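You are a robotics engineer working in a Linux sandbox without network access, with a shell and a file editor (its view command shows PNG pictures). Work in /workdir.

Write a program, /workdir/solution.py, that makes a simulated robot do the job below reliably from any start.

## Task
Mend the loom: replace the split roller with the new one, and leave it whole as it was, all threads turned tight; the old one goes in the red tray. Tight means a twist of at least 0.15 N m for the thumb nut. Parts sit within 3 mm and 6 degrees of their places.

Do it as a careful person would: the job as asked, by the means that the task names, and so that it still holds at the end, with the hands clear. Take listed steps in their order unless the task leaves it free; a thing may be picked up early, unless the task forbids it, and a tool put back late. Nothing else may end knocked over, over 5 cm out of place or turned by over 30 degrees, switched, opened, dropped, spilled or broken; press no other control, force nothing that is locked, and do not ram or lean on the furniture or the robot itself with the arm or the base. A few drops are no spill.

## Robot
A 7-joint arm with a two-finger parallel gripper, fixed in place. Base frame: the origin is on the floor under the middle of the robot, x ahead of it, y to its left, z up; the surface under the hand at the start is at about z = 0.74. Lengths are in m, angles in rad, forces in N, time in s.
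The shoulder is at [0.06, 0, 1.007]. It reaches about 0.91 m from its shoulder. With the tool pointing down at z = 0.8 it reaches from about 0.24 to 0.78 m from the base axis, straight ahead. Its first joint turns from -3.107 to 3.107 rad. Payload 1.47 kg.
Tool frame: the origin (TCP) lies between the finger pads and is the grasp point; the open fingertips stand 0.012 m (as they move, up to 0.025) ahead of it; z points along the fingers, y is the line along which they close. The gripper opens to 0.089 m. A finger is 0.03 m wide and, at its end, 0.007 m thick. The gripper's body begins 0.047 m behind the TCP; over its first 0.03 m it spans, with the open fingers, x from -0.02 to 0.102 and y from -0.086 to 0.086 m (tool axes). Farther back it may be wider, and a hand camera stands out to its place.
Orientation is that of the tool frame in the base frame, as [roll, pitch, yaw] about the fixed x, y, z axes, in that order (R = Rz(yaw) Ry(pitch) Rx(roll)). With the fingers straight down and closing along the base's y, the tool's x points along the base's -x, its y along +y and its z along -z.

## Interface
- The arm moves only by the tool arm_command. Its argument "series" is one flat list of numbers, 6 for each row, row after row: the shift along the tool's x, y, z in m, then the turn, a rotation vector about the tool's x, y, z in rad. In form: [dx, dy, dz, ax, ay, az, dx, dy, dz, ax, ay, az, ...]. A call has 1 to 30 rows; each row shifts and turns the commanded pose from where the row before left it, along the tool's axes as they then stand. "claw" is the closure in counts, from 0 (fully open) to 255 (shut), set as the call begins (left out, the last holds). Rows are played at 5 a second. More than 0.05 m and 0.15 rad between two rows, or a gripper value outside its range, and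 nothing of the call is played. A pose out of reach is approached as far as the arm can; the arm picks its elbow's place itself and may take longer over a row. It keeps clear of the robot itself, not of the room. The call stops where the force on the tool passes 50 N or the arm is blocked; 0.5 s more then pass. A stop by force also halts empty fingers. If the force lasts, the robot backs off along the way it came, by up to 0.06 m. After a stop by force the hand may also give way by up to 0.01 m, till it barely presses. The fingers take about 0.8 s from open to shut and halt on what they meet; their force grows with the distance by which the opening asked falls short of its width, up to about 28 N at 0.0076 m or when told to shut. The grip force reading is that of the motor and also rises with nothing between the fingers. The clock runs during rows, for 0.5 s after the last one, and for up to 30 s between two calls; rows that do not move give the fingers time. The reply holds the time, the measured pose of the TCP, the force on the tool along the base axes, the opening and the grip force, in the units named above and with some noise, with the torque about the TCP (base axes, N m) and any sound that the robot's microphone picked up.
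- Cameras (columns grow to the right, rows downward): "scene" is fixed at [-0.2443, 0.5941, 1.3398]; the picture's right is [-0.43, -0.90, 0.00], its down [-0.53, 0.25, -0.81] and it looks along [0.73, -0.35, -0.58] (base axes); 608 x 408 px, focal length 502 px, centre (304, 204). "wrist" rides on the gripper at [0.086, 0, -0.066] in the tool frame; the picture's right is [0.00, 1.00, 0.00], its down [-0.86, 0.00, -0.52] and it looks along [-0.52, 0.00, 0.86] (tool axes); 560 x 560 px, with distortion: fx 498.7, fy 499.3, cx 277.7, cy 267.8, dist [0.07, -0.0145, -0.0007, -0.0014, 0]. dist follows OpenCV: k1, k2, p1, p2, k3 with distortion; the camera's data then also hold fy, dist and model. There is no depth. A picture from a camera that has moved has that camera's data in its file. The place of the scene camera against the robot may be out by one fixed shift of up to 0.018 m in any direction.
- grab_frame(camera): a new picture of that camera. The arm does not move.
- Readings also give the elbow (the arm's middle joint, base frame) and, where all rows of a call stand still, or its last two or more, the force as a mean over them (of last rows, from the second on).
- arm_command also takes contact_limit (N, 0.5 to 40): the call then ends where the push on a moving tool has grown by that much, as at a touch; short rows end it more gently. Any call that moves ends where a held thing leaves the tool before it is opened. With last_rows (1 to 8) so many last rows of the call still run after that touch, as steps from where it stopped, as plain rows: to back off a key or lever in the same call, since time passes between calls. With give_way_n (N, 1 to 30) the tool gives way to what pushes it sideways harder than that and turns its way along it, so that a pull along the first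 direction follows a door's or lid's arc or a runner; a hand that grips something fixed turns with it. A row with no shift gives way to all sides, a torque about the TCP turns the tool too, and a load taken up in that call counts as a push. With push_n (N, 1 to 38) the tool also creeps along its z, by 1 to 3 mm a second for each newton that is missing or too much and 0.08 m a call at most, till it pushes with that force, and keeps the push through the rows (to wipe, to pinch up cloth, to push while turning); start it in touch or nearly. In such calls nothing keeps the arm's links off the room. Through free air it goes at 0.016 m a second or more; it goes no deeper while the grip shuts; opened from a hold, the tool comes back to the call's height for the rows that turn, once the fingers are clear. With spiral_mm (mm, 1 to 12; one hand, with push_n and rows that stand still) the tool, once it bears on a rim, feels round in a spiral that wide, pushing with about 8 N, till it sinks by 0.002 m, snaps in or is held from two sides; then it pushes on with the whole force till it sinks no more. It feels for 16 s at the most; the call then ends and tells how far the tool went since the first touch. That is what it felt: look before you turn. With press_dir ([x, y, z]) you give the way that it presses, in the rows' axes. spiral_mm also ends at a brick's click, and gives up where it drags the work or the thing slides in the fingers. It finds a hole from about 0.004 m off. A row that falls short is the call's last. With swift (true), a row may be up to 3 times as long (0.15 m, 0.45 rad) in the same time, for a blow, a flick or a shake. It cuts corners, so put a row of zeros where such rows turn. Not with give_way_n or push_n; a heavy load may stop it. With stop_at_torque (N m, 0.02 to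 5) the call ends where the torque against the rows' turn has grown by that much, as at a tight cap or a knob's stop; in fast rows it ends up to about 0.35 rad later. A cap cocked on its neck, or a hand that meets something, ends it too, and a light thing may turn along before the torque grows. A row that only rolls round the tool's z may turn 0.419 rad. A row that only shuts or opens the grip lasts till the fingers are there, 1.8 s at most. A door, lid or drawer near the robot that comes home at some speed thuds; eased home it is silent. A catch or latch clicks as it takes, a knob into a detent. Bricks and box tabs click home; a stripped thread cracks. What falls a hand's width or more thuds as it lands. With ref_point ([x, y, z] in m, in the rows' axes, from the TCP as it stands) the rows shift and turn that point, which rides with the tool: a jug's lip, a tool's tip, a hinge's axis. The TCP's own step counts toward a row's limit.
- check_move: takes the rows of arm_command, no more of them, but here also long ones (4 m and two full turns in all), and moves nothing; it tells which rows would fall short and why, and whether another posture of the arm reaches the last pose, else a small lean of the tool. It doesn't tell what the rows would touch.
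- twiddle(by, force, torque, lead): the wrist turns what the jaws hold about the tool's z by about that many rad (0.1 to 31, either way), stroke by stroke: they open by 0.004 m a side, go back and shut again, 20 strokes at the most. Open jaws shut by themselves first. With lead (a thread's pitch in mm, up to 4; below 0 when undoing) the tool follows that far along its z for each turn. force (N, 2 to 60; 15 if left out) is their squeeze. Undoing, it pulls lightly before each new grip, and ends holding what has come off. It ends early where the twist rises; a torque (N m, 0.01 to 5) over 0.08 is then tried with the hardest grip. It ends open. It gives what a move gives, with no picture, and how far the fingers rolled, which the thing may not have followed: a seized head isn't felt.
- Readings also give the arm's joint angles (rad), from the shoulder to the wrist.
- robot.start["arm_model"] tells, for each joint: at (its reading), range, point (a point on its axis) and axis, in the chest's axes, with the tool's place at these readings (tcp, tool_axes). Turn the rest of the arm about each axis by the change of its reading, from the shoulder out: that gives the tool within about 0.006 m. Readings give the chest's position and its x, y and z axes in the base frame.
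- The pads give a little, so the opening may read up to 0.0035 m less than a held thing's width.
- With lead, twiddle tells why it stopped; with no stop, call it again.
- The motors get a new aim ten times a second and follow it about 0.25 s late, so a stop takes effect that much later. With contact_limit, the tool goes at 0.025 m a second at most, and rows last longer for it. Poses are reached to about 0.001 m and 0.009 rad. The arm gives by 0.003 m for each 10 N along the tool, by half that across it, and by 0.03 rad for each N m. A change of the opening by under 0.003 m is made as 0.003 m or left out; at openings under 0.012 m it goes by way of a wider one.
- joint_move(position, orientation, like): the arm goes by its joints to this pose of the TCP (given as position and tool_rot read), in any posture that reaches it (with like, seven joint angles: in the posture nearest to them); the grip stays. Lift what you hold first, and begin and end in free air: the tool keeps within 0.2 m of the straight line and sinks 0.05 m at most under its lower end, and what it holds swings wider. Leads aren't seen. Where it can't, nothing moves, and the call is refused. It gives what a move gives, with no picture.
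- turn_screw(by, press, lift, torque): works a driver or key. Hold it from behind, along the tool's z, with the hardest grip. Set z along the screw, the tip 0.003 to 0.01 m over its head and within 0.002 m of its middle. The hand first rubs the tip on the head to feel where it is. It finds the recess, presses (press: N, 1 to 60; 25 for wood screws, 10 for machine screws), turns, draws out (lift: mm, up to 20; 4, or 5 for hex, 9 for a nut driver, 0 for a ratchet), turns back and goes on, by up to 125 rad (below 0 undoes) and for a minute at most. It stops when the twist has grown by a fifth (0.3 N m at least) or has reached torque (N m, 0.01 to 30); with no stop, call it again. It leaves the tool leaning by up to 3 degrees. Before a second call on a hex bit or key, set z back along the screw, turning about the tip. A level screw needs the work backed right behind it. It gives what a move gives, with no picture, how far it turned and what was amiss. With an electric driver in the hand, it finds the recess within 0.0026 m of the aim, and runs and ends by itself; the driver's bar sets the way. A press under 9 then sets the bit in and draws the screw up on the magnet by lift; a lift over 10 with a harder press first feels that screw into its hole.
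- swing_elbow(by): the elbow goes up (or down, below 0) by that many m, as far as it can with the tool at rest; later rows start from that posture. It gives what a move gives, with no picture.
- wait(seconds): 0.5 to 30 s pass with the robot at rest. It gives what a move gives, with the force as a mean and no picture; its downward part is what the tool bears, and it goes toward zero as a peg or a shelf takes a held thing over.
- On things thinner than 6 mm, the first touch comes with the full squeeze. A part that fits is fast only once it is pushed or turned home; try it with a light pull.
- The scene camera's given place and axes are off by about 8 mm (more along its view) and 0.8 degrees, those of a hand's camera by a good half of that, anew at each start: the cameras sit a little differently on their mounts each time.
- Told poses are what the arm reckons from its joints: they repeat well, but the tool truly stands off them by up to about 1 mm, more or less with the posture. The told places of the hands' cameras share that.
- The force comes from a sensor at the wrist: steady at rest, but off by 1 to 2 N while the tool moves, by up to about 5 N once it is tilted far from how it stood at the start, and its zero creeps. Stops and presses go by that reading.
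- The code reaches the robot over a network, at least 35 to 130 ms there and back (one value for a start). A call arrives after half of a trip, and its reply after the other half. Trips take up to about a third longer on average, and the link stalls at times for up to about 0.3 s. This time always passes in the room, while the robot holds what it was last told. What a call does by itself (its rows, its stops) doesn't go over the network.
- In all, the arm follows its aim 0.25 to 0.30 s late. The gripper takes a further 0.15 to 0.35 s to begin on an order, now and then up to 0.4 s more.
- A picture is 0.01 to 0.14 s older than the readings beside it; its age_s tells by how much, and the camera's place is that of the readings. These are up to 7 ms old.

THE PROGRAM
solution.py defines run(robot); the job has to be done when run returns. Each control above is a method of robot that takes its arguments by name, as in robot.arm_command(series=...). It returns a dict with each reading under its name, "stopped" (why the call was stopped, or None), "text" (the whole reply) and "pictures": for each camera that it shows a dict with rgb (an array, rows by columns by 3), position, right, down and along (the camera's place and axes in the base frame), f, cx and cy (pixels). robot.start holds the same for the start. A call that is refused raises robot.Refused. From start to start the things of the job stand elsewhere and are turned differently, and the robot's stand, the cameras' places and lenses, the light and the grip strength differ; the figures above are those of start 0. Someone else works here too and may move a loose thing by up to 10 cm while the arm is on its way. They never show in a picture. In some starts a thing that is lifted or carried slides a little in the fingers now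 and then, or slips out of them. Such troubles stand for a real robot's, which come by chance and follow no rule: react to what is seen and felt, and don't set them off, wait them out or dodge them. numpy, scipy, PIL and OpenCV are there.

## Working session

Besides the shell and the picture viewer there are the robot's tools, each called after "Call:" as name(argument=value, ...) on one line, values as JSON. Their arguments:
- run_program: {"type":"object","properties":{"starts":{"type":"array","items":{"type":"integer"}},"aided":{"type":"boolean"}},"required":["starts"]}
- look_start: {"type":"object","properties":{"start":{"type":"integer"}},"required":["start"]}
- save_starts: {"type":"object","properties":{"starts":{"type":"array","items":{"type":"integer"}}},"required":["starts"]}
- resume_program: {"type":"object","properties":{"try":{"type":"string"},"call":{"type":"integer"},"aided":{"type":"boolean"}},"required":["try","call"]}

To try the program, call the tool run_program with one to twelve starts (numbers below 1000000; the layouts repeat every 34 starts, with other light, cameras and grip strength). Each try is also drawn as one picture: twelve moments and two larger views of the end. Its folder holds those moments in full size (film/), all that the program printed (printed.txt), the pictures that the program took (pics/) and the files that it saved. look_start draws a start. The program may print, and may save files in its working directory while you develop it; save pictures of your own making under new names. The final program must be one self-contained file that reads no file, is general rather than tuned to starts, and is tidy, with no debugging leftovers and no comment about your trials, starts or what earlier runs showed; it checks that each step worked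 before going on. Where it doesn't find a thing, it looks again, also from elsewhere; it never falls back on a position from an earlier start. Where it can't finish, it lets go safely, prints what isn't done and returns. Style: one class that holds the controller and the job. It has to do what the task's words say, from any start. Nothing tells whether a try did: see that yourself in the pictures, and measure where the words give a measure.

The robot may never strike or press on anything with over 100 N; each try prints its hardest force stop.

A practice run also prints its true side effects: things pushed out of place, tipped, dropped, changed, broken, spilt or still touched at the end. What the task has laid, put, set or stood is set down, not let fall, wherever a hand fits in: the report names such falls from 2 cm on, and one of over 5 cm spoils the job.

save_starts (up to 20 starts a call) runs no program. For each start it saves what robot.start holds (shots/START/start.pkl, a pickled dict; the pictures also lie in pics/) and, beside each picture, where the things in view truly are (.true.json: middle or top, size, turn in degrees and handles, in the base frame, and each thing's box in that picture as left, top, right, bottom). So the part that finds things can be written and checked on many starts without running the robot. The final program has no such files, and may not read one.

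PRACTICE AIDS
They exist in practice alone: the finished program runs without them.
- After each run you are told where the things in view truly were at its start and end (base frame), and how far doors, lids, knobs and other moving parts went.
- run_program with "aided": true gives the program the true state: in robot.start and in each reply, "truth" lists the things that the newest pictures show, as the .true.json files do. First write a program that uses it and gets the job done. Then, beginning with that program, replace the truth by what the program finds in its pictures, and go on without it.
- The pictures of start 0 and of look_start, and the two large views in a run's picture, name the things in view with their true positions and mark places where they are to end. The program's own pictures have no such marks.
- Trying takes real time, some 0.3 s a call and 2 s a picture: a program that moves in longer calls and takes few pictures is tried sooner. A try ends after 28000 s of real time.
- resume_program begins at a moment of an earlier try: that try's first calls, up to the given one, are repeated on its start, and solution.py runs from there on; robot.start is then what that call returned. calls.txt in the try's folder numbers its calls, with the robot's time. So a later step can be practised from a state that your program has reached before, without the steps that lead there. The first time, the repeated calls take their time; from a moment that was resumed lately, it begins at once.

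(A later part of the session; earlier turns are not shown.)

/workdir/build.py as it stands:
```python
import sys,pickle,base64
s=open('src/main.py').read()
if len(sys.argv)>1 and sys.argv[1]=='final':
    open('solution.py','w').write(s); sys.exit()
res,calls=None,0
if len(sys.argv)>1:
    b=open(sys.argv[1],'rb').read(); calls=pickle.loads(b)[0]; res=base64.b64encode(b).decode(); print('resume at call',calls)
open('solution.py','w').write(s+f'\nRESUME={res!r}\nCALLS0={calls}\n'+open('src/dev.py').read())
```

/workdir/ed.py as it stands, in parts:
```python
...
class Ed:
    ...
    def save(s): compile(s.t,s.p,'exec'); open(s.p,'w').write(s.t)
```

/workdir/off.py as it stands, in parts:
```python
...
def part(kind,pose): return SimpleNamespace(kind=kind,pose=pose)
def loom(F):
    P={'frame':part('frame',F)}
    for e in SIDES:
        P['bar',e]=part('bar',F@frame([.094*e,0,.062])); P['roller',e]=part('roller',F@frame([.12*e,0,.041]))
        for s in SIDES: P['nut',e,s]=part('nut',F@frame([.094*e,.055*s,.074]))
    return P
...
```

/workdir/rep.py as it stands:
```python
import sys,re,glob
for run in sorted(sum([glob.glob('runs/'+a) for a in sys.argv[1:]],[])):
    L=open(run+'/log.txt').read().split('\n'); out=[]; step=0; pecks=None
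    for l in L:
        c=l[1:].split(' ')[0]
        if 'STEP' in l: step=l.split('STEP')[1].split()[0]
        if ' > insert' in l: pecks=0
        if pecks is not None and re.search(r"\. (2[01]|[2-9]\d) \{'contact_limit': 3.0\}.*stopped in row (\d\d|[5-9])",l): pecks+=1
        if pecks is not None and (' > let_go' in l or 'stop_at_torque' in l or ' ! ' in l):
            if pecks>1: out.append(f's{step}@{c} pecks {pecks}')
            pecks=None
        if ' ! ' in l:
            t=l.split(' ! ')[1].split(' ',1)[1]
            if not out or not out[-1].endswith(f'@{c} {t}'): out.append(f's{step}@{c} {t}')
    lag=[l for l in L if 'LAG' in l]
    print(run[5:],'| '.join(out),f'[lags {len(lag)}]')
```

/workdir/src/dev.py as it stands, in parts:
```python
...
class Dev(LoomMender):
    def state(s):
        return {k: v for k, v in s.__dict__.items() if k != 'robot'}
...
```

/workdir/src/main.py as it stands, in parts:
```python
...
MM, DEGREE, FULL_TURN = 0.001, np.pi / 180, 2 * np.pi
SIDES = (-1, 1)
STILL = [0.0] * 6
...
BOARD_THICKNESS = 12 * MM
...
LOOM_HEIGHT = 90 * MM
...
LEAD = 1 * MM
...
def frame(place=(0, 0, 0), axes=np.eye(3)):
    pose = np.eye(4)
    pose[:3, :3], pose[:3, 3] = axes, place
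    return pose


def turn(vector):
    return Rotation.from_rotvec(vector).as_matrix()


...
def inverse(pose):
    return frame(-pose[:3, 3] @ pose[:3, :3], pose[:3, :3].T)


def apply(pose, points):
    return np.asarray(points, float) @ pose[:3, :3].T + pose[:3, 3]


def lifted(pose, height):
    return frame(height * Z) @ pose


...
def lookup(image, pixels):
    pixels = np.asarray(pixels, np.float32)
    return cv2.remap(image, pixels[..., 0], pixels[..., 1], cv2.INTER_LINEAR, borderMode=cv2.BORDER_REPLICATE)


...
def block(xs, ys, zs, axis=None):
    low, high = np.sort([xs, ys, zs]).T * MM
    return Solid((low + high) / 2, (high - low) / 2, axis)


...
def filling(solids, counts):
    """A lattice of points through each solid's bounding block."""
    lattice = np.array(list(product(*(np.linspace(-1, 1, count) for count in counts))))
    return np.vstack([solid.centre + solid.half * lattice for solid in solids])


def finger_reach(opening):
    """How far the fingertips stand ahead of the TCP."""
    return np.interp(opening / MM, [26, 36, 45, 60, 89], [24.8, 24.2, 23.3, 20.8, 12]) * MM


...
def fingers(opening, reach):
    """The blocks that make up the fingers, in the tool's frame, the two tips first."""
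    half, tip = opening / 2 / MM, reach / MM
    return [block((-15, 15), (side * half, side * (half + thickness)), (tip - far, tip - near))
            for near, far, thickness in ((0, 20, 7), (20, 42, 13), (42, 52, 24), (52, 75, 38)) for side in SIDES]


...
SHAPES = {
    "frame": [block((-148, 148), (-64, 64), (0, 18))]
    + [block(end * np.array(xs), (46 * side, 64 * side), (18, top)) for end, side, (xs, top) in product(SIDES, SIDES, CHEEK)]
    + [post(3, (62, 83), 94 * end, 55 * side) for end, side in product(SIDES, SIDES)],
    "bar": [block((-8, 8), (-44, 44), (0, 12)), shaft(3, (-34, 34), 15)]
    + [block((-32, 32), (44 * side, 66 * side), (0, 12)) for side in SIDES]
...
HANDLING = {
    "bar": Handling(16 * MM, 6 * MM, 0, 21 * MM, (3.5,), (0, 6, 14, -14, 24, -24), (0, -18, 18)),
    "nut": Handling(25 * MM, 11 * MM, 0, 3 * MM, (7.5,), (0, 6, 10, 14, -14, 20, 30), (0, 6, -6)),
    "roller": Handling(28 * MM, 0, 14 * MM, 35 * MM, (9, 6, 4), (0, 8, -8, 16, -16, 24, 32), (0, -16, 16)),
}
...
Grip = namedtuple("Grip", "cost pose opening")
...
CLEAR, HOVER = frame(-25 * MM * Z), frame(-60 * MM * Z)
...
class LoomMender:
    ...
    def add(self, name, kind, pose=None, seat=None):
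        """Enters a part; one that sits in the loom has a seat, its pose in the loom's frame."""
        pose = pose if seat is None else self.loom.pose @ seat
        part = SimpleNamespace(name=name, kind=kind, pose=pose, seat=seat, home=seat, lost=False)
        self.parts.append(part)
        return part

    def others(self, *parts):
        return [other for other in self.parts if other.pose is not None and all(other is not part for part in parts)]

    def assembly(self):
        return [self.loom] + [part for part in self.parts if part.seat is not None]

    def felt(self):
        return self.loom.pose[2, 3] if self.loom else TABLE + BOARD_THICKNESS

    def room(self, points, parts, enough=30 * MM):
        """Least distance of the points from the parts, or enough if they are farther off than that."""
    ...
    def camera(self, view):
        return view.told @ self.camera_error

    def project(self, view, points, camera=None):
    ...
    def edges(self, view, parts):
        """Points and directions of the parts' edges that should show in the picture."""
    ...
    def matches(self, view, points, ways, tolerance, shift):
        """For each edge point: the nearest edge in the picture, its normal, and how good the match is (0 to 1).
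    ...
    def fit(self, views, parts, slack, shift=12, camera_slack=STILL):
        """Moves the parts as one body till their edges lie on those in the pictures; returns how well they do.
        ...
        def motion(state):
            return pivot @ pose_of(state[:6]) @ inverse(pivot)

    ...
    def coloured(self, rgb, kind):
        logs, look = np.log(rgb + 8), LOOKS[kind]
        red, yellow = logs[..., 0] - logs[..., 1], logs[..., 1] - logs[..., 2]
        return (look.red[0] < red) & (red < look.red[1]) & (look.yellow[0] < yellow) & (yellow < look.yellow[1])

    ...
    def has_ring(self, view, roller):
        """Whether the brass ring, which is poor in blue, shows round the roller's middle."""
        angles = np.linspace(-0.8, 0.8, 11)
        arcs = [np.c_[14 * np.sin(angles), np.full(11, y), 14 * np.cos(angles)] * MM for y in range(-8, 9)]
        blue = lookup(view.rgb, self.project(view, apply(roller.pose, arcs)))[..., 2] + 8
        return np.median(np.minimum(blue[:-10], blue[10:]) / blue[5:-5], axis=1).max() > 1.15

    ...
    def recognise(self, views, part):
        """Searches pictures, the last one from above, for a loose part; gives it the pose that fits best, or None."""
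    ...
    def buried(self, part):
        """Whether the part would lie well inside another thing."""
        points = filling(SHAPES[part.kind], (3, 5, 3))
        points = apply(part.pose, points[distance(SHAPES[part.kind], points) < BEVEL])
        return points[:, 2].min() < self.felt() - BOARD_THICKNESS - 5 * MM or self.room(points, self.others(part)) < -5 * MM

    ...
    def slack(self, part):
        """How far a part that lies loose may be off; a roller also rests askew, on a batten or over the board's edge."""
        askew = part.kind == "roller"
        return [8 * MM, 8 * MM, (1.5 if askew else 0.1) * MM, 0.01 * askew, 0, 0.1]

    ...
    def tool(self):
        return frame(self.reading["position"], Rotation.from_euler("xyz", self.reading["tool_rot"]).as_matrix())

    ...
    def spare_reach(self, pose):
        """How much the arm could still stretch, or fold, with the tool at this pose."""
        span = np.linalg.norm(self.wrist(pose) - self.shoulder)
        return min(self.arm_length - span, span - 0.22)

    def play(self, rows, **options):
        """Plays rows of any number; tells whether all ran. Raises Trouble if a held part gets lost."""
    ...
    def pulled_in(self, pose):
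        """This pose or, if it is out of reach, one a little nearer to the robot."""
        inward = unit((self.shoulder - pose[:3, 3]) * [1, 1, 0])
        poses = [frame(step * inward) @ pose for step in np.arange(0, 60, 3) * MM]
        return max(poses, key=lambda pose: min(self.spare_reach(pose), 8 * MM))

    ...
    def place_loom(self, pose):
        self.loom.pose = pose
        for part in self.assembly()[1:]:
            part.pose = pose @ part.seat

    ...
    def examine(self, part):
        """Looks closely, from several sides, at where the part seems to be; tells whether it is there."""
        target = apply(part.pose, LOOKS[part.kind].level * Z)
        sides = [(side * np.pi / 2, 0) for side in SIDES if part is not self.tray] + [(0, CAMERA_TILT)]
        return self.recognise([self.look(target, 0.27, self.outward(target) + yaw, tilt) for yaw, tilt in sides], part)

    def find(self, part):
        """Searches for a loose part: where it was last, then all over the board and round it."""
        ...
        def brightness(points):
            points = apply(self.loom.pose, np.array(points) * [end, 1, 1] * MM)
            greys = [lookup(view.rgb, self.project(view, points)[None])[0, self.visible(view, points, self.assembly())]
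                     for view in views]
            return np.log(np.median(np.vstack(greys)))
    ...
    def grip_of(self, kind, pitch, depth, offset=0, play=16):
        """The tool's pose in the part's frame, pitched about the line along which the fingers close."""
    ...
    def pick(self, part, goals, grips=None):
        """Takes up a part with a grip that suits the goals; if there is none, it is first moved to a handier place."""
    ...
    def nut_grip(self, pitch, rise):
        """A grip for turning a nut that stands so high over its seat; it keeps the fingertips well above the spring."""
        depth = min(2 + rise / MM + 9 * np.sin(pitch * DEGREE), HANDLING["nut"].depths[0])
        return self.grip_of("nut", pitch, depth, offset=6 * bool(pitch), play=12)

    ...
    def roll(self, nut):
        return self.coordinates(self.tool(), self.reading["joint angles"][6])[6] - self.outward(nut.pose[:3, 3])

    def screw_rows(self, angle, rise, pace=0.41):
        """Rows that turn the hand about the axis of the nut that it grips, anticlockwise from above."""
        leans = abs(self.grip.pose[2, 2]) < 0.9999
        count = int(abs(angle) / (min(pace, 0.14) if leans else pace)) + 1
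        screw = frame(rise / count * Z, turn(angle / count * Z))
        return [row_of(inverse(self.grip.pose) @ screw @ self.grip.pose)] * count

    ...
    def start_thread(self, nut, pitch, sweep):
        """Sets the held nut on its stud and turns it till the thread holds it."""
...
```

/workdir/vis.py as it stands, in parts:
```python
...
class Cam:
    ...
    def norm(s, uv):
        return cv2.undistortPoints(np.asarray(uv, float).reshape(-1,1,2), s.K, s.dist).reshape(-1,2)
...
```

```bash
cd /workdir && cat ed.py && cat > tidy1.py <<'E'
from ed import Ed
e=Ed()
R=e.rep
R('''    body, wrist = block((-20, 102), (-half, half), (-77, -47)), block((-45, 45), (-45, 45), (-250, -90))
    blocks = fingers(opening, finger_reach(width))
    return np.vstack([filling(blocks[:2], (16, 5, 3)), filling(blocks[2:], (5, 3, 4)), filling([body, wrist], (10, 10, 4))])
''','''    body = [block((-20, 102), (-half, half), (-77, -47)), block((-45, 45), (-45, 45), (-250, -90))]
    blocks = fingers(opening, finger_reach(width))
    return np.vstack([filling(blocks[:2], (16, 5, 3)), filling(blocks[2:], (5, 3, 4)), filling(body, (10, 10, 4))])
''')
R('''CHEEK = (((64, 114.5), 62), ((114.5, 125.5), 36), ((125.5, 148), 62))
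''','''# The things' shapes, in mm. A cheek of the loom is made of three stretches, the low one being the slot for a roller.
CHEEK = (((64, 114.5), 62), ((114.5, 125.5), 36), ((125.5, 148), 62))
''')
R('''    + [block(end * np.array(xs), (46 * side, 64 * side), (18, top)) for end, side, (xs, top) in product(SIDES, SIDES, CHEEK)]
''','''    + [block(end * np.array(xs), (46 * side, 64 * side), (18, top))
       for end, side, (xs, top) in product(SIDES, SIDES, CHEEK)]
''')
R('''EXTENTS = {kind: np.max([abs(solid.centre) + solid.half for solid in solids], axis=0) for kind, solids in SHAPES.items()}
''','''EXTENTS = {kind: np.max([abs(solid.centre) + solid.half for solid in SHAPES[kind]], axis=0) for kind in SHAPES}
''')
R('''        own = [solid._replace(half=solid.half + 1.5 * MM) for solid in fingers(view.opening, finger_reach(view.opening))]
''','''        own = fingers(view.opening, finger_reach(view.opening))
        own = [solid._replace(half=solid.half + 1.5 * MM) for solid in own]
''')
R('''        slack tells how far off the first part may be along and about its levelled axes, camera_slack the same for the camera.
''','''        slack tells how far off the first part may be along and about its levelled axes, camera_slack the same
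        for the camera on its mount.
''')
R('''            return np.concatenate([((self.project(view, apply(moved, points), view.told @ error) - found) * across).sum(1)
                                   for view, points, found, across, _ in pairs])
''','''            return np.concatenate([
                ((self.project(view, apply(moved, points), view.told @ error) - found) * across).sum(1)
                for view, points, found, across, _ in pairs])
''')
R('''            sighted = [(view, *self.edges(view, parts)) for view in views]
            pairs = [(view, apply(inverse(motion(state)), points), *self.matches(view, points, ways, tolerance, shift * (number < 2)))
                     for view, points, ways in sighted if len(points) > 20]
''','''            sighted, back = [(view, *self.edges(view, parts)) for view in views], inverse(motion(state))
            pairs = [(view, apply(back, points), *self.matches(view, points, ways, tolerance, shift * (number < 2)))
                     for view, points, ways in sighted if len(points) > 20]
''')
R('''                change = -np.linalg.solve(weighted @ slopes + np.eye(len(free)), weighted @ miss + state[free] / slack[free])
''','''                pull = weighted @ miss + state[free] / slack[free]
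                change = -np.linalg.solve(weighted @ slopes + np.eye(len(free)), pull)
''')
R('''        return self.coloured(lookup(view.rgb, self.project(view, points)[None]), part.kind).mean() if len(points) else 0.0
''','''        if not len(points):
            return 0.0
        return self.coloured(lookup(view.rgb, self.project(view, points)[None]), part.kind).mean()
''')
R('''        real, imaginary = (cv2.GaussianBlur(layer.astype(np.float32), (0, 0), 0.8) for layer in (field.real, field.imag))
''','''        real, imaginary = (cv2.GaussianBlur(np.float32(layer), (0, 0), 0.8) for layer in (field.real, field.imag))
''')
R('''            angles = product([0], [0] if kind == "tray" else range(-48, 49, 12), range(-36, 37, 18) if kind == "bar" else [0])
''','''            pitches = [0] if kind == "tray" else range(-48, 49, 12)
            angles = product([0], pitches, range(-36, 37, 18) if kind == "bar" else [0])
''')
R('''                if not self.buried(part) and (part.kind != "roller" or any(self.has_ring(view, part) for view in views)):
''','''                ringless = part.kind == "roller" and not any(self.has_ring(view, part) for view in views)
                if not ringless and not self.buried(part):
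''')
R('''        return points[:, 2].min() < self.felt() - BOARD_THICKNESS - 5 * MM or self.room(points, self.others(part)) < -5 * MM
''','''        over_table = points[:, 2].min() - self.felt() + BOARD_THICKNESS
        return min(over_table, self.room(points, self.others(part))) < -5 * MM
''')
R('''"""How far a part that lies loose may be off; a roller also rests askew, on a batten or over the board's edge."""''',
  '''"""How far a loose part may be off; a roller also rests askew, on a batten or over the board's edge."""''')
R('''                # After a touch the arm's own aim stays on the line of the rows; after other stops it is where the tool is.
''','''                # After a touch the arm's aim stays on the line of the rows; after other stops it is where the tool is.
''')
R('''                self.aim, done = on_line if "force on the tool changed" in str(self.reading["stopped"]) else self.tool(), False
''','''                touched = "force on the tool changed" in str(self.reading["stopped"])
                self.aim, done = on_line if touched else self.tool(), False
''')
R('''        return self.pulled_in(lifted(pose, max(0, self.felt() + LOOM_HEIGHT + 15 * MM - apply(pose, points)[:, 2].min())))
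''','''        lowest = apply(pose, points)[:, 2].min()
        return self.pulled_in(lifted(pose, max(0, self.felt() + LOOM_HEIGHT + 15 * MM - lowest)))
''')
R('''            _, labels, stats, _ = cv2.connectedComponentsWithStats(cv2.morphologyEx(mask, cv2.MORPH_OPEN, np.ones((3, 3))))
''','''            mask = cv2.morphologyEx(mask, cv2.MORPH_OPEN, np.ones((3, 3)))
            _, labels, stats, _ = cv2.connectedComponentsWithStats(mask)
''')
R('''        self.place_loom(frame(pose[:3, 3] * [1, 1, 0] + (height - 62 * MM) * Z, pose[:3, :3]) if support > 0.5 else found[0][1])
''','''        self.place_loom(lifted(pose, before[2, 3] - pose[2, 3]) if support > 0.5 else before)
''')
R('''        height, parts, found = self.felt() + 62 * MM, self.assembly(), [(0.0, self.loom.pose)]
''','''        before, parts = self.loom.pose, self.assembly()
        height, found = self.felt() + BAR_SEAT[2], [(0.0, before)]
''')
R('''        return brightness(list(product((132, 142), (-58, -52, 52, 58), [62]))) - brightness(list(product((117, 120, 123), range(-36, 37, 8), [55])))
''','''
        cheeks = product((132, 142), (-58, -52, 52, 58), [62])
        roller = product((117, 120, 123), range(-36, 37, 8), [55])
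        return brightness(list(cheeks)) - brightness(list(roller))
''')
R('''        rollers = {end: self.add("roller", "roller", seat=frame(np.array([120 * end, 0, 41]) * MM)) for end in SIDES}
        self.bars = {end: self.add("spring bar", "bar", seat=frame(np.array([94 * end, 0, 62]) * MM)) for end in SIDES}
        self.nuts = {(end, side): self.add("thumb nut", "nut", seat=frame(np.array([94 * end, 55 * side, 74]) * MM))
''','''        rollers = {end: self.add("roller", "roller", seat=frame(ROLLER_SEAT * [end, 1, 1])) for end in SIDES}
        self.bars = {end: self.add("spring bar", "bar", seat=frame(BAR_SEAT * [end, 1, 1])) for end in SIDES}
        self.nuts = {(end, side): self.add("thumb nut", "nut", seat=frame(NUT_SEAT * [end, side, 1]))
''')
R('''        target = apply(self.loom.pose, np.array([94 * self.end, 0, 62]) * MM)
''','''        target = self.bars[self.end].pose[:3, 3]
''')
R('''        if self.fit(views + close, self.assembly(), [0.02, 0.02, 0.01, 0, 0, 0.05], 22, [5 * MM] * 3 + [0.01] * 3) < 0.5:
''','''        camera_slack = [5 * MM] * 3 + [0.01] * 3
        if self.fit(views + close, self.assembly(), [0.02, 0.02, 0.01, 0, 0, 0.05], 22, camera_slack) < 0.5:
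''')
R('''        for part, pictures in ((self.tray, views), (self.new, views[::-1])):
            if not (any(self.recognise([view], part) for view in pictures) and (part is self.tray or self.examine(part))):
                self.find(part)
''','''        if not any(self.recognise([view], self.tray) for view in views):
            self.find(self.tray)
        if not (any(self.recognise([view], self.new) for view in views[::-1]) and self.examine(self.new)):
            self.find(self.new)
''')
R('''        return Grip(cost, frame(spot - (finger_reach(handling.width) - depth * MM) * axes[:, 2], axes), handling.width + play * MM)
''','''        pose = frame(spot - (finger_reach(handling.width) - depth * MM) * axes[:, 2], axes)
        return Grip(cost, pose, handling.width + play * MM)
''')
R('''        spare = min(self.spare_reach(pose) for pose in (tool, tool @ CLEAR, lifted(tool, HANDLING[part.kind].entry + 12 * MM)))
''','''        above = lifted(tool, HANDLING[part.kind].entry + 12 * MM)
        spare = min(self.spare_reach(pose) for pose in (tool, tool @ CLEAR, above))
''')
R('''        return [self.grip_of(kind, *choice) for choice in product(handling.pitches, handling.depths, handling.offsets, (16, 8))]
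''','''        choices = product(handling.pitches, handling.depths, handling.offsets, (16, 8))
        return [self.grip_of(kind, *choice) for choice in choices]
''')
R('''"""The grip that best suits both where the part is and one of the goals, with the pose to take it in, or None."""''',
  '''"""The grip that best suits both the part's place and one of the goals, with the pose to take it in, or None."""''')
R('''"""Free places on the felt along the board's near edge, and for the bar on the loom's base; the nearer the cheaper."""''',
  '''"""Free places along the board's near edge, and for the bar on the loom's base; the nearer the cheaper."""''')
R('''        spots = [(self.board.pose @ frame((x, -0.1, rest), turn(np.pi / 2 * Z)), self.board) for x in np.arange(-0.26, 0.27, 0.02)]
''','''        spots = [(self.board.pose @ frame((x, -0.1, rest), turn(np.pi / 2 * Z)), self.board)
                 for x in np.arange(-0.26, 0.27, 0.02)]
''')
R('''"""Free places for a fallen part, and the plan to take it there; a tipped nut is turned toward upright if it can be."""''',
  '''"""Free places for a fallen part, and the plan to take it there; a tipped nut is turned toward upright."""''')
R('''"""Hovers with open fingers over where the part is to be gripped and, unless it is hidden, checks that it is there."""''',
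  '''"""Hovers with open fingers over the place of the grip and, unless the part is hidden, checks that it is there."""''')
R('''"""Measures in a picture how the held part sits in the fingers; returns how far that is from what was thought."""''',
  '''"""Measures in a picture how the held part sits in the fingers; returns how far off the reckoning was."""''')
R('''"""Raises Trouble if the held part has slid too far to be put in; of a nut, a picture does not tell which way."""''',
  '''"""Raises Trouble if the held part has slid too far to be put in; a nut hardly shows which way it slid."""''')
R('''        self.play([np.r_[12 * MM * self.grip.pose[2, :3], 0, 0, 0]] + self.screw_rows(roll - self.roll(nut), 0) + [STILL])
''','''        up = np.r_[12 * MM * self.grip.pose[2, :3], 0, 0, 0]
        self.play([up] + self.screw_rows(roll - self.roll(nut), 0) + [STILL])
''')
R('''            self.pick(nut, [(0, self.loom.pose @ lifted(nut.home, THREAD_TURNS * LEAD))], [self.nut_grip(pitch, np.inf)])
            self.start_thread(nut, pitch, sweep)
''','''            on_stud = self.loom.pose @ lifted(nut.home, THREAD_TURNS * LEAD)
            self.pick(nut, [(0, on_stud)], [self.nut_grip(pitch, np.inf)])
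            self.start_thread(nut, sweep)
''')
R('def start_thread(self, nut, pitch, sweep):','def start_thread(self, nut, sweep):')
R('''            order = sorted(SIDES, key=lambda side: np.linalg.norm((self.loom.pose @ self.nuts[self.end, side].home)[:2, 3]))
            near, far = (self.nuts[self.end, side] for side in order)
''','''            order = sorted(SIDES, key=lambda side: np.linalg.norm(self.nuts[self.end, side].pose[:2, 3]))
            near, far, other_near, other_far = (self.nuts[end, side] for end in (self.end, -self.end) for side in order)
''')
R('''                     *(("tighten a thumb nut at the other end", self.fasten, self.nuts[-self.end, side]) for side in order),
''','''                     ("tighten the near thumb nut at the other end", self.fasten, other_near),
                     ("tighten the far thumb nut at the other end", self.fasten, other_far),
''')
R('''LOOM_HEIGHT = 90 * MM
''','''LOOM_HEIGHT = 90 * MM
ROLLER_SEAT, BAR_SEAT, NUT_SEAT = np.array([[120, 0, 41], [94, 0, 62], [94, 55, 74]]) * MM
''')
R('''LEAD = 1 * MM
THREAD_TURNS = 6
TIGHT = 0.23
''','''LEAD = 1 * MM
THREAD_TURNS = 6
TIGHT = 0.23  # N m: the 0.15 asked for, and a margin for the sensor's noise
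''')
R('''CAMERA_TILT = 0.545
''','''CAMERA_TILT = 0.545  # between the wrist camera's line of sight and the fingers
''')
e.save()
E
python tidy1.py && awk 'length>120{print NR": "length": "$0}' src/main.py; python -c "import ast;ast.parse(open('src/main.py').read())"; grep -n "def track_loom" -B25 src/main.py | head -40
```

```text
import re
class Ed:
    def __init__(s,p='src/main.py'): s.p=p; s.t=open(p).read()
    def rep(s,a,b,n=1):
        assert s.t.count(a)==n,(s.t.count(a),a); s.t=s.t.replace(a,b)
    def fn(s,name,new):
        m=re.search(r'\n    def '+name+r'\(.*?(?=\n\n    def |\n\n    # ---|\n\n\n)',s.t,re.S); assert m,name
        s.t=s.t[:m.start()]+('\n'+new.strip('\n') if new.strip() else '')+s.t[m.end()+(0 if new.strip() else 1):]
    def save(s): compile(s.t,s.p,'exec'); open(s.p,'w').write(s.t)
1013: 122:         """Hovers with open fingers over the place of the grip and, unless the part is hidden, checks that it is there."""
756-
757-    def place_loom(self, pose):
758-        self.loom.pose = pose
759-        for part in self.assembly()[1:]:
760-            part.pose = pose @ part.seat
761-
762-    def recognise_loom(self, view, yaw):
763-        """Places the loom, pointing roughly along yaw, by a spring bar that shows in the picture."""
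764-        before, parts = self.loom.pose, self.assembly()
765-        height, found = self.felt() + BAR_SEAT[2], [(0.0, before)]
766-        for part in parts:
767-            part.pose = None
768-        probe = SimpleNamespace(kind="bar")
769-        for probe.pose in self.guesses(view, "bar", height, count=2):
770-            for part in parts:
771-                part.pose = None
772-            self.fit([view], [probe], [5 * MM, 5 * MM, 0, 0, 0, 0.05], shift=4)
773-            bar = probe.pose @ spin(np.pi * (np.cos(heading(probe.pose[:3, 0]) - yaw) < 0) * Z)
774-            for seat in [part.seat for part in parts if part.kind == "bar"]:
775-                self.place_loom(bar @ inverse(seat))
776-                found.append((self.fit([view], parts, [5 * MM, 5 * MM, 10 * MM, 0, 0, 0.03], shift=4), self.loom.pose))
777-        support, pose = max(found, key=by_score)
778-        self.place_loom(lifted(pose, before[2, 3] - pose[2, 3]) if support > 0.5 else before)
779-        return support > 0.5
780-
781:    def track_loom(self, view):
```

```bash
cd /workdir && cat > tidy2.py <<'E'
from ed import Ed
e=Ed()
R=e.rep
R('''"""Hovers with open fingers over the place of the grip and, unless the part is hidden, checks that it is there."""''',
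  '''"""Hovers with open fingers over the goal and, unless the part is hidden, checks that it is there."""''')
R('''            order = sorted(SIDES, key=lambda side: np.linalg.norm(self.nuts[self.end, side].pose[:2, 3]))
''','''            order = SIDES if self.loom.pose[:3, 1] @ self.bars[self.end].pose[:3, 3] > 0 else SIDES[::-1]
''')
e.save()
E
sed -i 's/self.loom.pose\[:3, 1\] @ self.bars\[self.end\].pose\[:3, 3\] > 0/self.loom.pose[:3, 1] @ self.loom.pose[:3, 3] > 0/' tidy2.py
python tidy2.py && awk 'length>120{print NR": "length": "$0}' src/main.py; grep -n "order = " src/main.py; python build.py; python -c "import ast;ast.parse(open('solution.py').read())"
```

```text
1397:            order = SIDES if self.loom.pose[:3, 1] @ self.loom.pose[:3, 3] > 0 else SIDES[::-1]
```

Call:
run_program(starts=[112,113,114,115,116,117,118,119,120,121,122,123], aided=true)

```text
start 112: the program ran to its end; ended at 734 s after 420 calls; force stops 0; side effects: none; picture: runs/031_start112/film.png
truly, at the start (base frame, m): roller middle [0.328, 0.499, 0.793], turned 45.0 degrees; spring bar middle [0.347, 0.48, 0.823], turned -45.0 degrees; roller middle [0.299, 0.614, 0.766], turned 23.0 degrees; spring bar middle [0.48, 0.347, 0.823], turned -45.0 degrees; thumb nut middle [0.308, 0.441, 0.834], turned -45.0 degrees; thumb nut middle [0.386, 0.519, 0.834], turned -45.0 degrees; thumb nut middle [0.441, 0.308, 0.834], turned -45.0 degrees; thumb nut middle [0.519, 0.386, 0.834], turned -45.0 degrees; split roller middle [0.498, 0.329, 0.793], turned 45.0 degrees; scrap tray top [0.608, 0.212, 0.756], turned -45.0 degrees; loom frame middle [0.414, 0.414, 0.793], turned -45.0 degrees
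truly, at the end (base frame, m): roller middle [0.338, 0.481, 0.793], turned 44.0 degrees; spring bar middle [0.356, 0.462, 0.823], turned -46.0 degrees; roller middle [0.506, 0.309, 0.793], turned -136.0 degrees; spring bar middle [0.488, 0.327, 0.823], turned -46.0 degrees; thumb nut middle [0.317, 0.424, 0.834], turned -68.0 degrees; thumb nut middle [0.395, 0.501, 0.834], turned -67.0 degrees; thumb nut middle [0.448, 0.289, 0.834], turned -65.0 degrees; thumb nut middle [0.527, 0.366, 0.834], turned -63.0 degrees; split roller middle [0.609, 0.212, 0.77], turned 45.0 degrees; scrap tray top [0.608, 0.212, 0.756], turned -45.0 degrees; loom frame middle [0.422, 0.395, 0.793], turned -46.0 degrees; green project board middle [0.403, 0.375, 0.748], turned -45.0 degrees; red tray middle [0.608, 0.212, 0.763], turned -45.0 degrees; leaflet middle [0.662, 0.557, 0.873], turned -44.0 degrees
The loom is mended.

start 113: the program ran to its end; ended at 752 s after 431 calls; force stops 0; side effects: none; picture: runs/031_start113/film.png
truly, at the start (base frame, m): roller middle [0.4, 0.569, 0.793], turned 45.0 degrees; spring bar middle [0.418, 0.551, 0.823], turned -45.0 degrees; roller middle [0.325, 0.619, 0.766], turned -134.0 degrees; spring bar middle [0.551, 0.418, 0.823], turned -45.0 degrees; thumb nut middle [0.379, 0.512, 0.834], turned -45.0 degrees; thumb nut middle [0.457, 0.59, 0.834], turned -45.0 degrees; thumb nut middle [0.512, 0.379, 0.834], turned -45.0 degrees; thumb nut middle [0.59, 0.457, 0.834], turned -45.0 degrees; split roller middle [0.569, 0.4, 0.793], turned 45.0 degrees; scrap tray top [0.679, 0.283, 0.756], turned -45.0 degrees; red tray middle [0.679, 0.283, 0.763], turned -45.0 degrees
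truly, at the end (base frame, m): roller middle [0.399, 0.567, 0.793], turned 44.0 degrees; spring bar middle [0.417, 0.549, 0.823], turned -46.0 degrees; roller middle [0.567, 0.395, 0.793], turned -136.0 degrees; spring bar middle [0.549, 0.413, 0.823], turned -46.0 degrees; thumb nut middle [0.378, 0.51, 0.834], turned -67.0 degrees; thumb nut middle [0.456, 0.587, 0.834], turned -68.0 degrees; thumb nut middle [0.509, 0.376, 0.834], turned 158.0 degrees; thumb nut middle [0.588, 0.453, 0.834], turned 160.0 degrees; split roller middle [0.679, 0.282, 0.77], turned 45.0 degrees; scrap tray top [0.679, 0.283, 0.756], turned -45.0 degrees; loom frame middle [0.483, 0.482, 0.793], turned -46.0 degrees; green project board middle [0.474, 0.445, 0.748], turned -45.0 degrees; leaflet middle [0.666, 0.637, 0.873], turned -44.0 degrees; red tray middle [0.679, 0.283, 0.763], turned -45.0 degrees
The loom is mended.

start 114: the program ran to its end; ended at 947 s after 489 calls; force stops 0; side effects: none; picture: runs/031_start114/film.png
truly, at the start (base frame, m): roller middle [0.4, 0.569, 0.793], turned 45.0 degrees; spring bar middle [0.418, 0.551, 0.823], turned -45.0 degrees; roller middle [0.33, 0.583, 0.766], turned -135.0 degrees; spring bar middle [0.551, 0.418, 0.823], turned -45.0 degrees; thumb nut middle [0.379, 0.512, 0.834], turned -45.0 degrees; thumb nut middle [0.457, 0.59, 0.834], turned -45.0 degrees; thumb nut middle [0.512, 0.379, 0.834], turned -45.0 degrees; thumb nut middle [0.59, 0.457, 0.834], turned -45.0 degrees; split roller middle [0.569, 0.4, 0.793], turned 45.0 degrees; scrap tray top [0.679, 0.283, 0.756], turned -45.0 degrees; green project board middle [0.474, 0.445, 0.748], turned -45.0 degrees; loom frame middle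 [0.484, 0.484, 0.793], turned -45.0 degrees; red tray middle [0.679, 0.283, 0.763], turned -45.0 degrees
truly, at the end (base frame, m): spring bar middle [0.418, 0.549, 0.823], turned -46.0 degrees; roller middle [0.567, 0.394, 0.793], turned -136.0 degrees; spring bar middle [0.549, 0.413, 0.823], turned -46.0 degrees; thumb nut middle [0.51, 0.376, 0.834], turned -112.0 degrees; thumb nut middle [0.589, 0.452, 0.834], turned 35.0 degrees; split roller middle [0.678, 0.282, 0.77], turned 45.0 degrees; scrap tray top [0.679, 0.283, 0.756], turned -45.0 degrees; loom frame middle [0.484, 0.481, 0.793], turned -46.0 degrees; green project board middle [0.474, 0.446, 0.748], turned -45.0 degrees; red tray middle [0.679, 0.283, 0.763], turned -45.0 degrees; leaflet middle [0.726, 0.656, 0.873], turned -28.0 degrees
Trying again: the thumb nut slipped out of the fingers.
Trying again: the thumb nut slipped out of the fingers.
The loom is mended.

start 115: the program ran to its end; ended at 748 s after 422 calls; force stops 0; side effects: none; picture: runs/031_start115/film.png
truly, at the start (base frame, m): roller middle [0.435, 0.463, 0.793], turned 45.0 degrees; spring bar middle [0.453, 0.445, 0.823], turned -45.0 degrees; roller middle [0.295, 0.488, 0.766], turned -63.0 degrees; spring bar middle [0.586, 0.312, 0.823], turned -45.0 degrees; thumb nut middle [0.414, 0.406, 0.834], turned -45.0 degrees; thumb nut middle [0.492, 0.484, 0.834], turned -45.0 degrees; thumb nut middle [0.547, 0.273, 0.834], turned -45.0 degrees; thumb nut middle [0.625, 0.351, 0.834], turned -45.0 degrees; split roller middle [0.604, 0.294, 0.793], turned 45.0 degrees; scrap tray top [0.714, 0.177, 0.756], turned -45.0 degrees; loom frame middle [0.52, 0.378, 0.793], turned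 -45.0 degrees; green project board middle [0.509, 0.339, 0.748], turned -45.0 degrees; red tray middle [0.714, 0.177, 0.763], turned -45.0 degrees; leaflet middle [0.729, 0.576, 0.873], turned -54.0 degrees
truly, at the end (base frame, m): roller middle [0.438, 0.46, 0.793], turned 45.0 degrees; spring bar middle [0.457, 0.441, 0.823], turned -45.0 degrees; roller middle [0.608, 0.289, 0.793], turned -135.0 degrees; spring bar middle [0.59, 0.308, 0.823], turned -45.0 degrees; thumb nut middle [0.418, 0.402, 0.834], turned -67.0 degrees; thumb nut middle [0.496, 0.48, 0.834], turned -65.0 degrees; thumb nut middle [0.55, 0.269, 0.834], turned -63.0 degrees; thumb nut middle [0.628, 0.347, 0.834], turned 163.0 degrees; split roller middle [0.715, 0.176, 0.77], turned 45.0 degrees; scrap tray top [0.714, 0.177, 0.756], turned -45.0 degrees; loom frame middle [0.523, 0.374, 0.793], turned -45.0 degrees; green project board middle [0.509, 0.339, 0.748], turned -45.0 degrees; red tray middle [0.714, 0.177, 0.763], turned -45.0 degrees; leaflet middle [0.729, 0.576, 0.873], turned -54.0 degrees
The loom is mended.

start 116: the program ran to its end; ended at 728 s after 416 calls; force stops 0; side effects: none; picture: runs/031_start116/film.png
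truly, at the start (base frame, m): roller middle [0.329, 0.499, 0.793], turned 45.0 degrees; spring bar middle [0.347, 0.48, 0.823], turned -45.0 degrees; roller middle [0.174, 0.467, 0.766], turned 69.0 degrees; spring bar middle [0.48, 0.347, 0.823], turned -45.0 degrees; thumb nut middle [0.308, 0.441, 0.834], turned -45.0 degrees; thumb nut middle [0.386, 0.519, 0.834], turned -45.0 degrees; thumb nut middle [0.441, 0.308, 0.834], turned -45.0 degrees; thumb nut middle [0.519, 0.386, 0.834], turned -45.0 degrees; split roller middle [0.498, 0.329, 0.793], turned 45.0 degrees; scrap tray top [0.608, 0.212, 0.756], turned -45.0 degrees; loom frame middle [0.414, 0.414, 0.793], turned -45.0 degrees; green project board middle [0.403, 0.375, 0.748], turned -45.0 degrees; leaflet middle [0.581, 0.624, 0.873], turned -35.0 degrees; red tray middle [0.608, 0.212, 0.763], turned -45.0 degrees
truly, at the end (base frame, m): roller middle [0.33, 0.495, 0.793], turned 45.0 degrees; spring bar middle [0.349, 0.477, 0.823], turned -45.0 degrees; roller middle [0.499, 0.325, 0.793], turned 45.0 degrees; spring bar middle [0.482, 0.343, 0.823], turned -45.0 degrees; thumb nut middle [0.31, 0.438, 0.834], turned -67.0 degrees; thumb nut middle [0.388, 0.516, 0.834], turned -68.0 degrees; thumb nut middle [0.442, 0.305, 0.834], turned -68.0 degrees; thumb nut middle [0.52, 0.383, 0.834], turned -65.0 degrees; split roller middle [0.608, 0.211, 0.77], turned 45.0 degrees; scrap tray top [0.608, 0.212, 0.756], turned -45.0 degrees; loom frame middle [0.415, 0.41, 0.793], turned -45.0 degrees; green project board middle [0.403, 0.375, 0.748], turned -45.0 degrees; red tray middle [0.608, 0.212, 0.763], turned -45.0 degrees; leaflet middle [0.581, 0.624, 0.873], turned -35.0 degrees
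The loom is mended.

start 117: the program ran to its end; ended at 937 s after 469 calls; force stops 0; side effects: none; picture: runs/031_start117/film.png
truly, at the start (base frame, m): roller middle [0.364, 0.534, 0.793], turned 45.0 degrees; spring bar middle [0.383, 0.516, 0.823], turned -45.0 degrees; roller middle [0.187, 0.606, 0.766], turned 111.0 degrees; spring bar middle [0.515, 0.383, 0.823], turned -45.0 degrees; thumb nut middle [0.344, 0.477, 0.834], turned -45.0 degrees; thumb nut middle [0.421, 0.554, 0.834], turned -45.0 degrees; thumb nut middle [0.477, 0.344, 0.834], turned -45.0 degrees; thumb nut middle [0.554, 0.421, 0.834], turned -45.0 degrees; split roller middle [0.534, 0.364, 0.793], turned 45.0 degrees; scrap tray top [0.643, 0.247, 0.756], turned -45.0 degrees; loom frame middle [0.449, 0.449, 0.793], turned -45.0 degrees; green project board middle [0.438, 0.41, 0.748], turned -45.0 degrees
truly, at the end (base frame, m): roller middle [0.365, 0.532, 0.793], turned 45.0 degrees; spring bar middle [0.384, 0.514, 0.823], turned -45.0 degrees; roller middle [0.534, 0.36, 0.793], turned 45.0 degrees; spring bar middle [0.516, 0.379, 0.823], turned -45.0 degrees; thumb nut middle [0.345, 0.475, 0.834], turned -68.0 degrees; thumb nut middle [0.423, 0.552, 0.834], turned -68.0 degrees; thumb nut middle [0.477, 0.341, 0.834], turned 168.0 degrees; thumb nut middle [0.555, 0.418, 0.834], turned -65.0 degrees; split roller middle [0.643, 0.246, 0.77], turned 45.0 degrees; scrap tray top [0.644, 0.247, 0.756], turned -45.0 degrees; loom frame middle [0.45, 0.447, 0.793], turned -45.0 degrees; green project board middle [0.439, 0.41, 0.748], turned -45.0 degrees; leaflet middle [0.693, 0.552, 0.873], turned -47.0 degrees; red tray middle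 [0.644, 0.247, 0.763], turned -45.0 degrees
Trying again: the thumb nut slipped out of the fingers.
Trying again: the thumb nut slipped out of the fingers.
The loom is mended.

start 118: the program ran to its end; ended at 837 s after 455 calls; force stops 0; side effects: none; picture: runs/031_start118/film.png
truly, at the start (base frame, m): roller middle [0.293, 0.463, 0.793], turned 45.0 degrees; spring bar middle [0.312, 0.445, 0.823], turned -45.0 degrees; roller middle [0.207, 0.609, 0.766], turned -130.0 degrees; spring bar middle [0.445, 0.312, 0.823], turned -45.0 degrees; thumb nut middle [0.273, 0.406, 0.834], turned -45.0 degrees; thumb nut middle [0.351, 0.484, 0.834], turned -45.0 degrees; thumb nut middle [0.406, 0.273, 0.834], turned -45.0 degrees; thumb nut middle [0.484, 0.351, 0.834], turned -45.0 degrees; split roller middle [0.463, 0.294, 0.793], turned 45.0 degrees; scrap tray top [0.573, 0.177, 0.756], turned -45.0 degrees; loom frame middle [0.378, 0.378, 0.793], turned -45.0 degrees; green project board middle [0.368, 0.339, 0.748], turned -45.0 degrees
truly, at the end (base frame, m): roller middle [0.295, 0.461, 0.793], turned 45.0 degrees; spring bar middle [0.314, 0.442, 0.823], turned -46.0 degrees; roller middle [0.463, 0.288, 0.793], turned -136.0 degrees; spring bar middle [0.445, 0.307, 0.823], turned -46.0 degrees; thumb nut middle [0.274, 0.403, 0.834], turned -68.0 degrees; thumb nut middle [0.406, 0.269, 0.834], turned -68.0 degrees; thumb nut middle [0.485, 0.346, 0.834], turned -120.0 degrees; split roller middle [0.573, 0.176, 0.77], turned 45.0 degrees; scrap tray top [0.573, 0.177, 0.756], turned -45.0 degrees; loom frame middle [0.38, 0.375, 0.793], turned -46.0 degrees; green project board middle [0.368, 0.339, 0.748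], turned -45.0 degrees; red tray middle [0.573, 0.177, 0.763], turned -45.0 degrees; leaflet middle [0.628, 0.538, 0.873], turned -58.0 degrees
Trying again: the spring bar has slid in the fingers.
Trying again: the spring bar has slid in the fingers.
The loom is mended.

start 119: the program ran to its end; ended at 765 s after 417 calls; force stops 0; side effects: none; picture: runs/031_start119/film.png
truly, at the start (base frame, m): roller middle [0.399, 0.569, 0.793], turned 45.0 degrees; spring bar middle [0.418, 0.551, 0.823], turned -45.0 degrees; roller middle [0.299, 0.701, 0.766], turned -174.0 degrees; spring bar middle [0.551, 0.418, 0.823], turned -45.0 degrees; thumb nut middle [0.379, 0.512, 0.834], turned -45.0 degrees; thumb nut middle [0.457, 0.59, 0.834], turned -45.0 degrees; thumb nut middle [0.512, 0.379, 0.834], turned -45.0 degrees; thumb nut middle [0.59, 0.457, 0.834], turned -45.0 degrees; split roller middle [0.569, 0.4, 0.793], turned 45.0 degrees; scrap tray top [0.679, 0.283, 0.756], turned -45.0 degrees; green project board middle [0.474, 0.445, 0.748], turned -45.0 degrees; loom frame middle [0.484, 0.484, 0.793], turned -45.0 degrees; red tray middle [0.679, 0.283, 0.763], turned -45.0 degrees
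truly, at the end (base frame, m): roller middle [0.397, 0.568, 0.793], turned 44.0 degrees; spring bar middle [0.415, 0.549, 0.823], turned -46.0 degrees; roller middle [0.564, 0.395, 0.793], turned -136.0 degrees; spring bar middle [0.546, 0.413, 0.823], turned -46.0 degrees; thumb nut middle [0.376, 0.511, 0.834], turned -69.0 degrees; thumb nut middle [0.455, 0.587, 0.834], turned -66.0 degrees; thumb nut middle [0.507, 0.376, 0.834], turned -65.0 degrees; thumb nut middle [0.586, 0.453, 0.834], turned -66.0 degrees; split roller middle [0.678, 0.281, 0.77], turned 44.0 degrees; loom frame middle [0.481, 0.482, 0.793], turned -46.0 degrees; green project board middle [0.474, 0.446, 0.748], turned -45.0 degrees; red tray middle [0.679, 0.283, 0.763], turned -45.0 degrees; leaflet middle [0.724, 0.675, 0.873], turned -34.0 degrees
The loom is mended.

start 120: the program ran to its end; ended at 730 s after 419 calls; force stops 0; side effects: none; picture: runs/031_start120/film.png
truly, at the start (base frame, m): roller middle [0.364, 0.605, 0.793], turned 45.0 degrees; spring bar middle [0.383, 0.586, 0.823], turned -45.0 degrees; roller middle [0.302, 0.759, 0.766], turned 114.0 degrees; spring bar middle [0.515, 0.453, 0.823], turned -45.0 degrees; thumb nut middle [0.344, 0.547, 0.834], turned -45.0 degrees; thumb nut middle [0.421, 0.625, 0.834], turned -45.0 degrees; thumb nut middle [0.477, 0.414, 0.834], turned -45.0 degrees; thumb nut middle [0.554, 0.492, 0.834], turned -45.0 degrees; split roller middle [0.534, 0.435, 0.793], turned 45.0 degrees; scrap tray top [0.643, 0.318, 0.756], turned -45.0 degrees; loom frame middle [0.449, 0.52, 0.793], turned -45.0 degrees; green project board middle [0.438, 0.481, 0.748], turned -45.0 degrees
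truly, at the end (base frame, m): roller middle [0.36, 0.606, 0.793], turned 44.0 degrees; spring bar middle [0.379, 0.587, 0.823], turned -46.0 degrees; roller middle [0.527, 0.434, 0.793], turned 44.0 degrees; spring bar middle [0.509, 0.453, 0.823], turned -46.0 degrees; thumb nut middle [0.339, 0.549, 0.834], turned -65.0 degrees; thumb nut middle [0.418, 0.626, 0.834], turned -66.0 degrees; thumb nut middle [0.471, 0.414, 0.834], turned 169.0 degrees; thumb nut middle [0.55, 0.491, 0.834], turned 163.0 degrees; split roller middle [0.641, 0.318, 0.77], turned 45.0 degrees; scrap tray top [0.643, 0.319, 0.756], turned -45.0 degrees; loom frame middle [0.444, 0.52, 0.793], turned -46.0 degrees; green project board middle [0.438, 0.481, 0.748], turned -45.0 degrees; red tray middle [0.643, 0.319, 0.763], turned -45.0 degrees; leaflet middle [0.695, 0.683, 0.873], turned -42.0 degrees
The loom is mended.

start 121: the program ran to its end; ended at 754 s after 441 calls; force stops 0; side effects: none; picture: runs/031_start121/film.png
truly, at the start (base frame, m): roller middle [0.364, 0.463, 0.793], turned 45.0 degrees; spring bar middle [0.383, 0.445, 0.823], turned -45.0 degrees; roller middle [0.236, 0.433, 0.766], turned 134.0 degrees; spring bar middle [0.515, 0.312, 0.823], turned -45.0 degrees; thumb nut middle [0.421, 0.484, 0.834], turned -45.0 degrees; thumb nut middle [0.477, 0.273, 0.834], turned -45.0 degrees; thumb nut middle [0.554, 0.351, 0.834], turned -45.0 degrees; split roller middle [0.534, 0.294, 0.793], turned 45.0 degrees; scrap tray top [0.643, 0.177, 0.756], turned -45.0 degrees; loom frame middle [0.449, 0.378, 0.793], turned -45.0 degrees; green project board middle [0.438, 0.339, 0.748], turned -45.0 degrees; red tray middle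 [0.643, 0.177, 0.763], turned -45.0 degrees
truly, at the end (base frame, m): roller middle [0.368, 0.461, 0.793], turned 45.0 degrees; spring bar middle [0.387, 0.443, 0.823], turned -45.0 degrees; roller middle [0.54, 0.293, 0.793], turned 45.0 degrees; spring bar middle [0.521, 0.31, 0.823], turned -45.0 degrees; thumb nut middle [0.348, 0.404, 0.834], turned -67.0 degrees; thumb nut middle [0.481, 0.271, 0.834], turned 166.0 degrees; thumb nut middle [0.559, 0.349, 0.834], turned 167.0 degrees; split roller middle [0.646, 0.177, 0.77], turned 45.0 degrees; scrap tray top [0.644, 0.177, 0.756], turned -45.0 degrees; loom frame middle [0.453, 0.377, 0.793], turned -45.0 degrees; green project board middle [0.439, 0.339, 0.748], turned -45.0 degrees; red tray middle [0.644, 0.177, 0.763], turned -45.0 degrees; leaflet middle [0.762, 0.512, 0.873], turned -29.0 degrees
The loom is mended.

start 122: the program ran to its end; ended at 717 s after 410 calls; force stops 0; side effects: none; picture: runs/031_start122/film.png
truly, at the start (base frame, m): roller middle [0.329, 0.499, 0.793], turned 45.0 degrees; spring bar middle [0.347, 0.48, 0.823], turned -45.0 degrees; roller middle [0.192, 0.52, 0.766], turned 116.0 degrees; spring bar middle [0.48, 0.347, 0.823], turned -45.0 degrees; thumb nut middle [0.308, 0.441, 0.834], turned -45.0 degrees; thumb nut middle [0.386, 0.519, 0.834], turned -45.0 degrees; thumb nut middle [0.441, 0.308, 0.834], turned -45.0 degrees; thumb nut middle [0.519, 0.386, 0.834], turned -45.0 degrees; split roller middle [0.498, 0.329, 0.793], turned 45.0 degrees; scrap tray top [0.608, 0.212, 0.756], turned -45.0 degrees; loom frame middle [0.414, 0.414, 0.793], turned -45.0 degrees; green project board middle [0.403, 0.375,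 0.748], turned -45.0 degrees
truly, at the end (base frame, m): roller middle [0.331, 0.497, 0.793], turned 45.0 degrees; spring bar middle [0.35, 0.478, 0.823], turned -45.0 degrees; roller middle [0.501, 0.327, 0.793], turned 45.0 degrees; spring bar middle [0.484, 0.345, 0.823], turned -45.0 degrees; thumb nut middle [0.311, 0.439, 0.834], turned -67.0 degrees; thumb nut middle [0.389, 0.517, 0.834], turned -68.0 degrees; thumb nut middle [0.444, 0.306, 0.834], turned -66.0 degrees; thumb nut middle [0.522, 0.384, 0.834], turned -64.0 degrees; split roller middle [0.608, 0.211, 0.77], turned 45.0 degrees; scrap tray top [0.608, 0.212, 0.756], turned -45.0 degrees; loom frame middle [0.416, 0.411, 0.793], turned -45.0 degrees; green project board middle [0.403, 0.375, 0.748], turned -45.0 degrees; red tray middle [0.608, 0.212, 0.763], turned -45.0 degrees; leaflet middle [0.679, 0.563, 0.873], turned -61.0 degrees
The loom is mended.

start 123: the program ran to its end; ended at 893 s after 490 calls; force stops 0; side effects: none; picture: runs/031_start123/film.png
truly, at the start (base frame, m): roller middle [0.258, 0.499, 0.793], turned 45.0 degrees; spring bar middle [0.277, 0.48, 0.823], turned -45.0 degrees; roller middle [0.094, 0.537, 0.766], turned -29.0 degrees; spring bar middle [0.409, 0.347, 0.823], turned -45.0 degrees; thumb nut middle [0.238, 0.441, 0.834], turned -45.0 degrees; thumb nut middle [0.315, 0.519, 0.834], turned -45.0 degrees; thumb nut middle [0.371, 0.308, 0.834], turned -45.0 degrees; thumb nut middle [0.448, 0.386, 0.834], turned -45.0 degrees; split roller middle [0.428, 0.329, 0.793], turned 45.0 degrees; scrap tray top [0.537, 0.212, 0.756], turned -45.0 degrees; red tray middle [0.537, 0.212, 0.763], turned -45.0 degrees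; green project board middle [0.332, 0.375, 0.748], turned -45.0 degrees; loom frame middle [0.343, 0.414, 0.793], turned -45.0 degrees
truly, at the end (base frame, m): roller middle [0.257, 0.496, 0.793], turned 44.0 degrees; spring bar middle [0.275, 0.477, 0.823], turned -46.0 degrees; roller middle [0.424, 0.323, 0.793], turned -136.0 degrees; spring bar middle [0.406, 0.342, 0.823], turned -46.0 degrees; thumb nut middle [0.236, 0.439, 0.834], turned -69.0 degrees; thumb nut middle [0.315, 0.516, 0.834], turned -67.0 degrees; thumb nut middle [0.367, 0.304, 0.834], turned 147.0 degrees; thumb nut middle [0.446, 0.381, 0.834], turned 161.0 degrees; split roller middle [0.537, 0.21, 0.77], turned 45.0 degrees; scrap tray top [0.537, 0.212, 0.756], turned -45.0 degrees; loom frame middle [0.341, 0.41, 0.793], turned -46.0 degrees; green project board middle [0.332, 0.375, 0.748], turned -45.0 degrees; red tray middle [0.537, 0.212, 0.763], turned -45.0 degrees; leaflet middle [0.665, 0.524, 0.873], turned -55.0 degrees
Trying again: the fingers did not close on the new roller.
Trying again: the thumb nut has slid in the fingers.
Trying again: the thumb nut slipped out of the fingers.
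The loom is mended.
```

```bash
cd /workdir && cat drift.py; python drift.py 031_start112 2>&1 | head -70; python rep.py '031_*' | cut -c1-260
```

```text
import sys,re,glob
import numpy as np
for run in sorted(sum([glob.glob('runs/'+a) for a in sys.argv[1:]],[])):
    out=[];cur=None
    for l in open(run+'/log.txt'):
        if 'STEP' in l: cur=[l.split('STEP')[1].split()[0]+':']; out.append(cur)
        m=re.search(r'\[(\d+) .*fit \[\d+\] frame \d+ (\S+) moved \[(.*?)\]',l)
        if m and cur[0]!='1:':
            d=np.array(m[3].split(),float)
            if np.hypot(*d[:2])>1.2 or abs(d[5])>10: cur.append(f'{m[1]}({d[0]:.0f},{d[1]:.0f},{np.degrees(d[5]/1000):.0f}°)')
    print(run[5:],' '.join(' '.join(c) for c in out if len(c)>1))
031_start112 9: 332(5,-2,0°) 338(5,-2,-0°) 344(4,-2,-0°) 350(2,-1,-0°)
031_start112  [lags 5]
031_start113  [lags 0]
031_start114 s2@86 the thumb nut slipped out of the fingers| s3@163 the thumb nut slipped out of the fingers [lags 1]
031_start115  [lags 2]
031_start116 s3@90 joint_move None [lags 1]
031_start117 s2@78 the thumb nut slipped out of the fingers| s3@127 joint_move None| s6@239 pecks 2| s9@344 the thumb nut slipped out of the fingers [lags 1]
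031_start118 s4@155 joint_move None| s7@211 the spring bar has slid in the fingers| s7@228 the spring bar has slid in the fingers [lags 1]
031_start119  [lags 0]
031_start120  [lags 1]
031_start121 s4@171 joint_move None| s7@239 pecks 3 [lags 1]
031_start122 s3@90 joint_move None [lags 0]
031_start123 s2@24 joint_move None| s3@101 joint_move None| s6@215 the fingers did not close on the new roller| s7@259 pecks 2| s9@355 the thumb nut has slid in the fingers| s9@358 the thumb nut slipped out of the fingers [lags 0]
```

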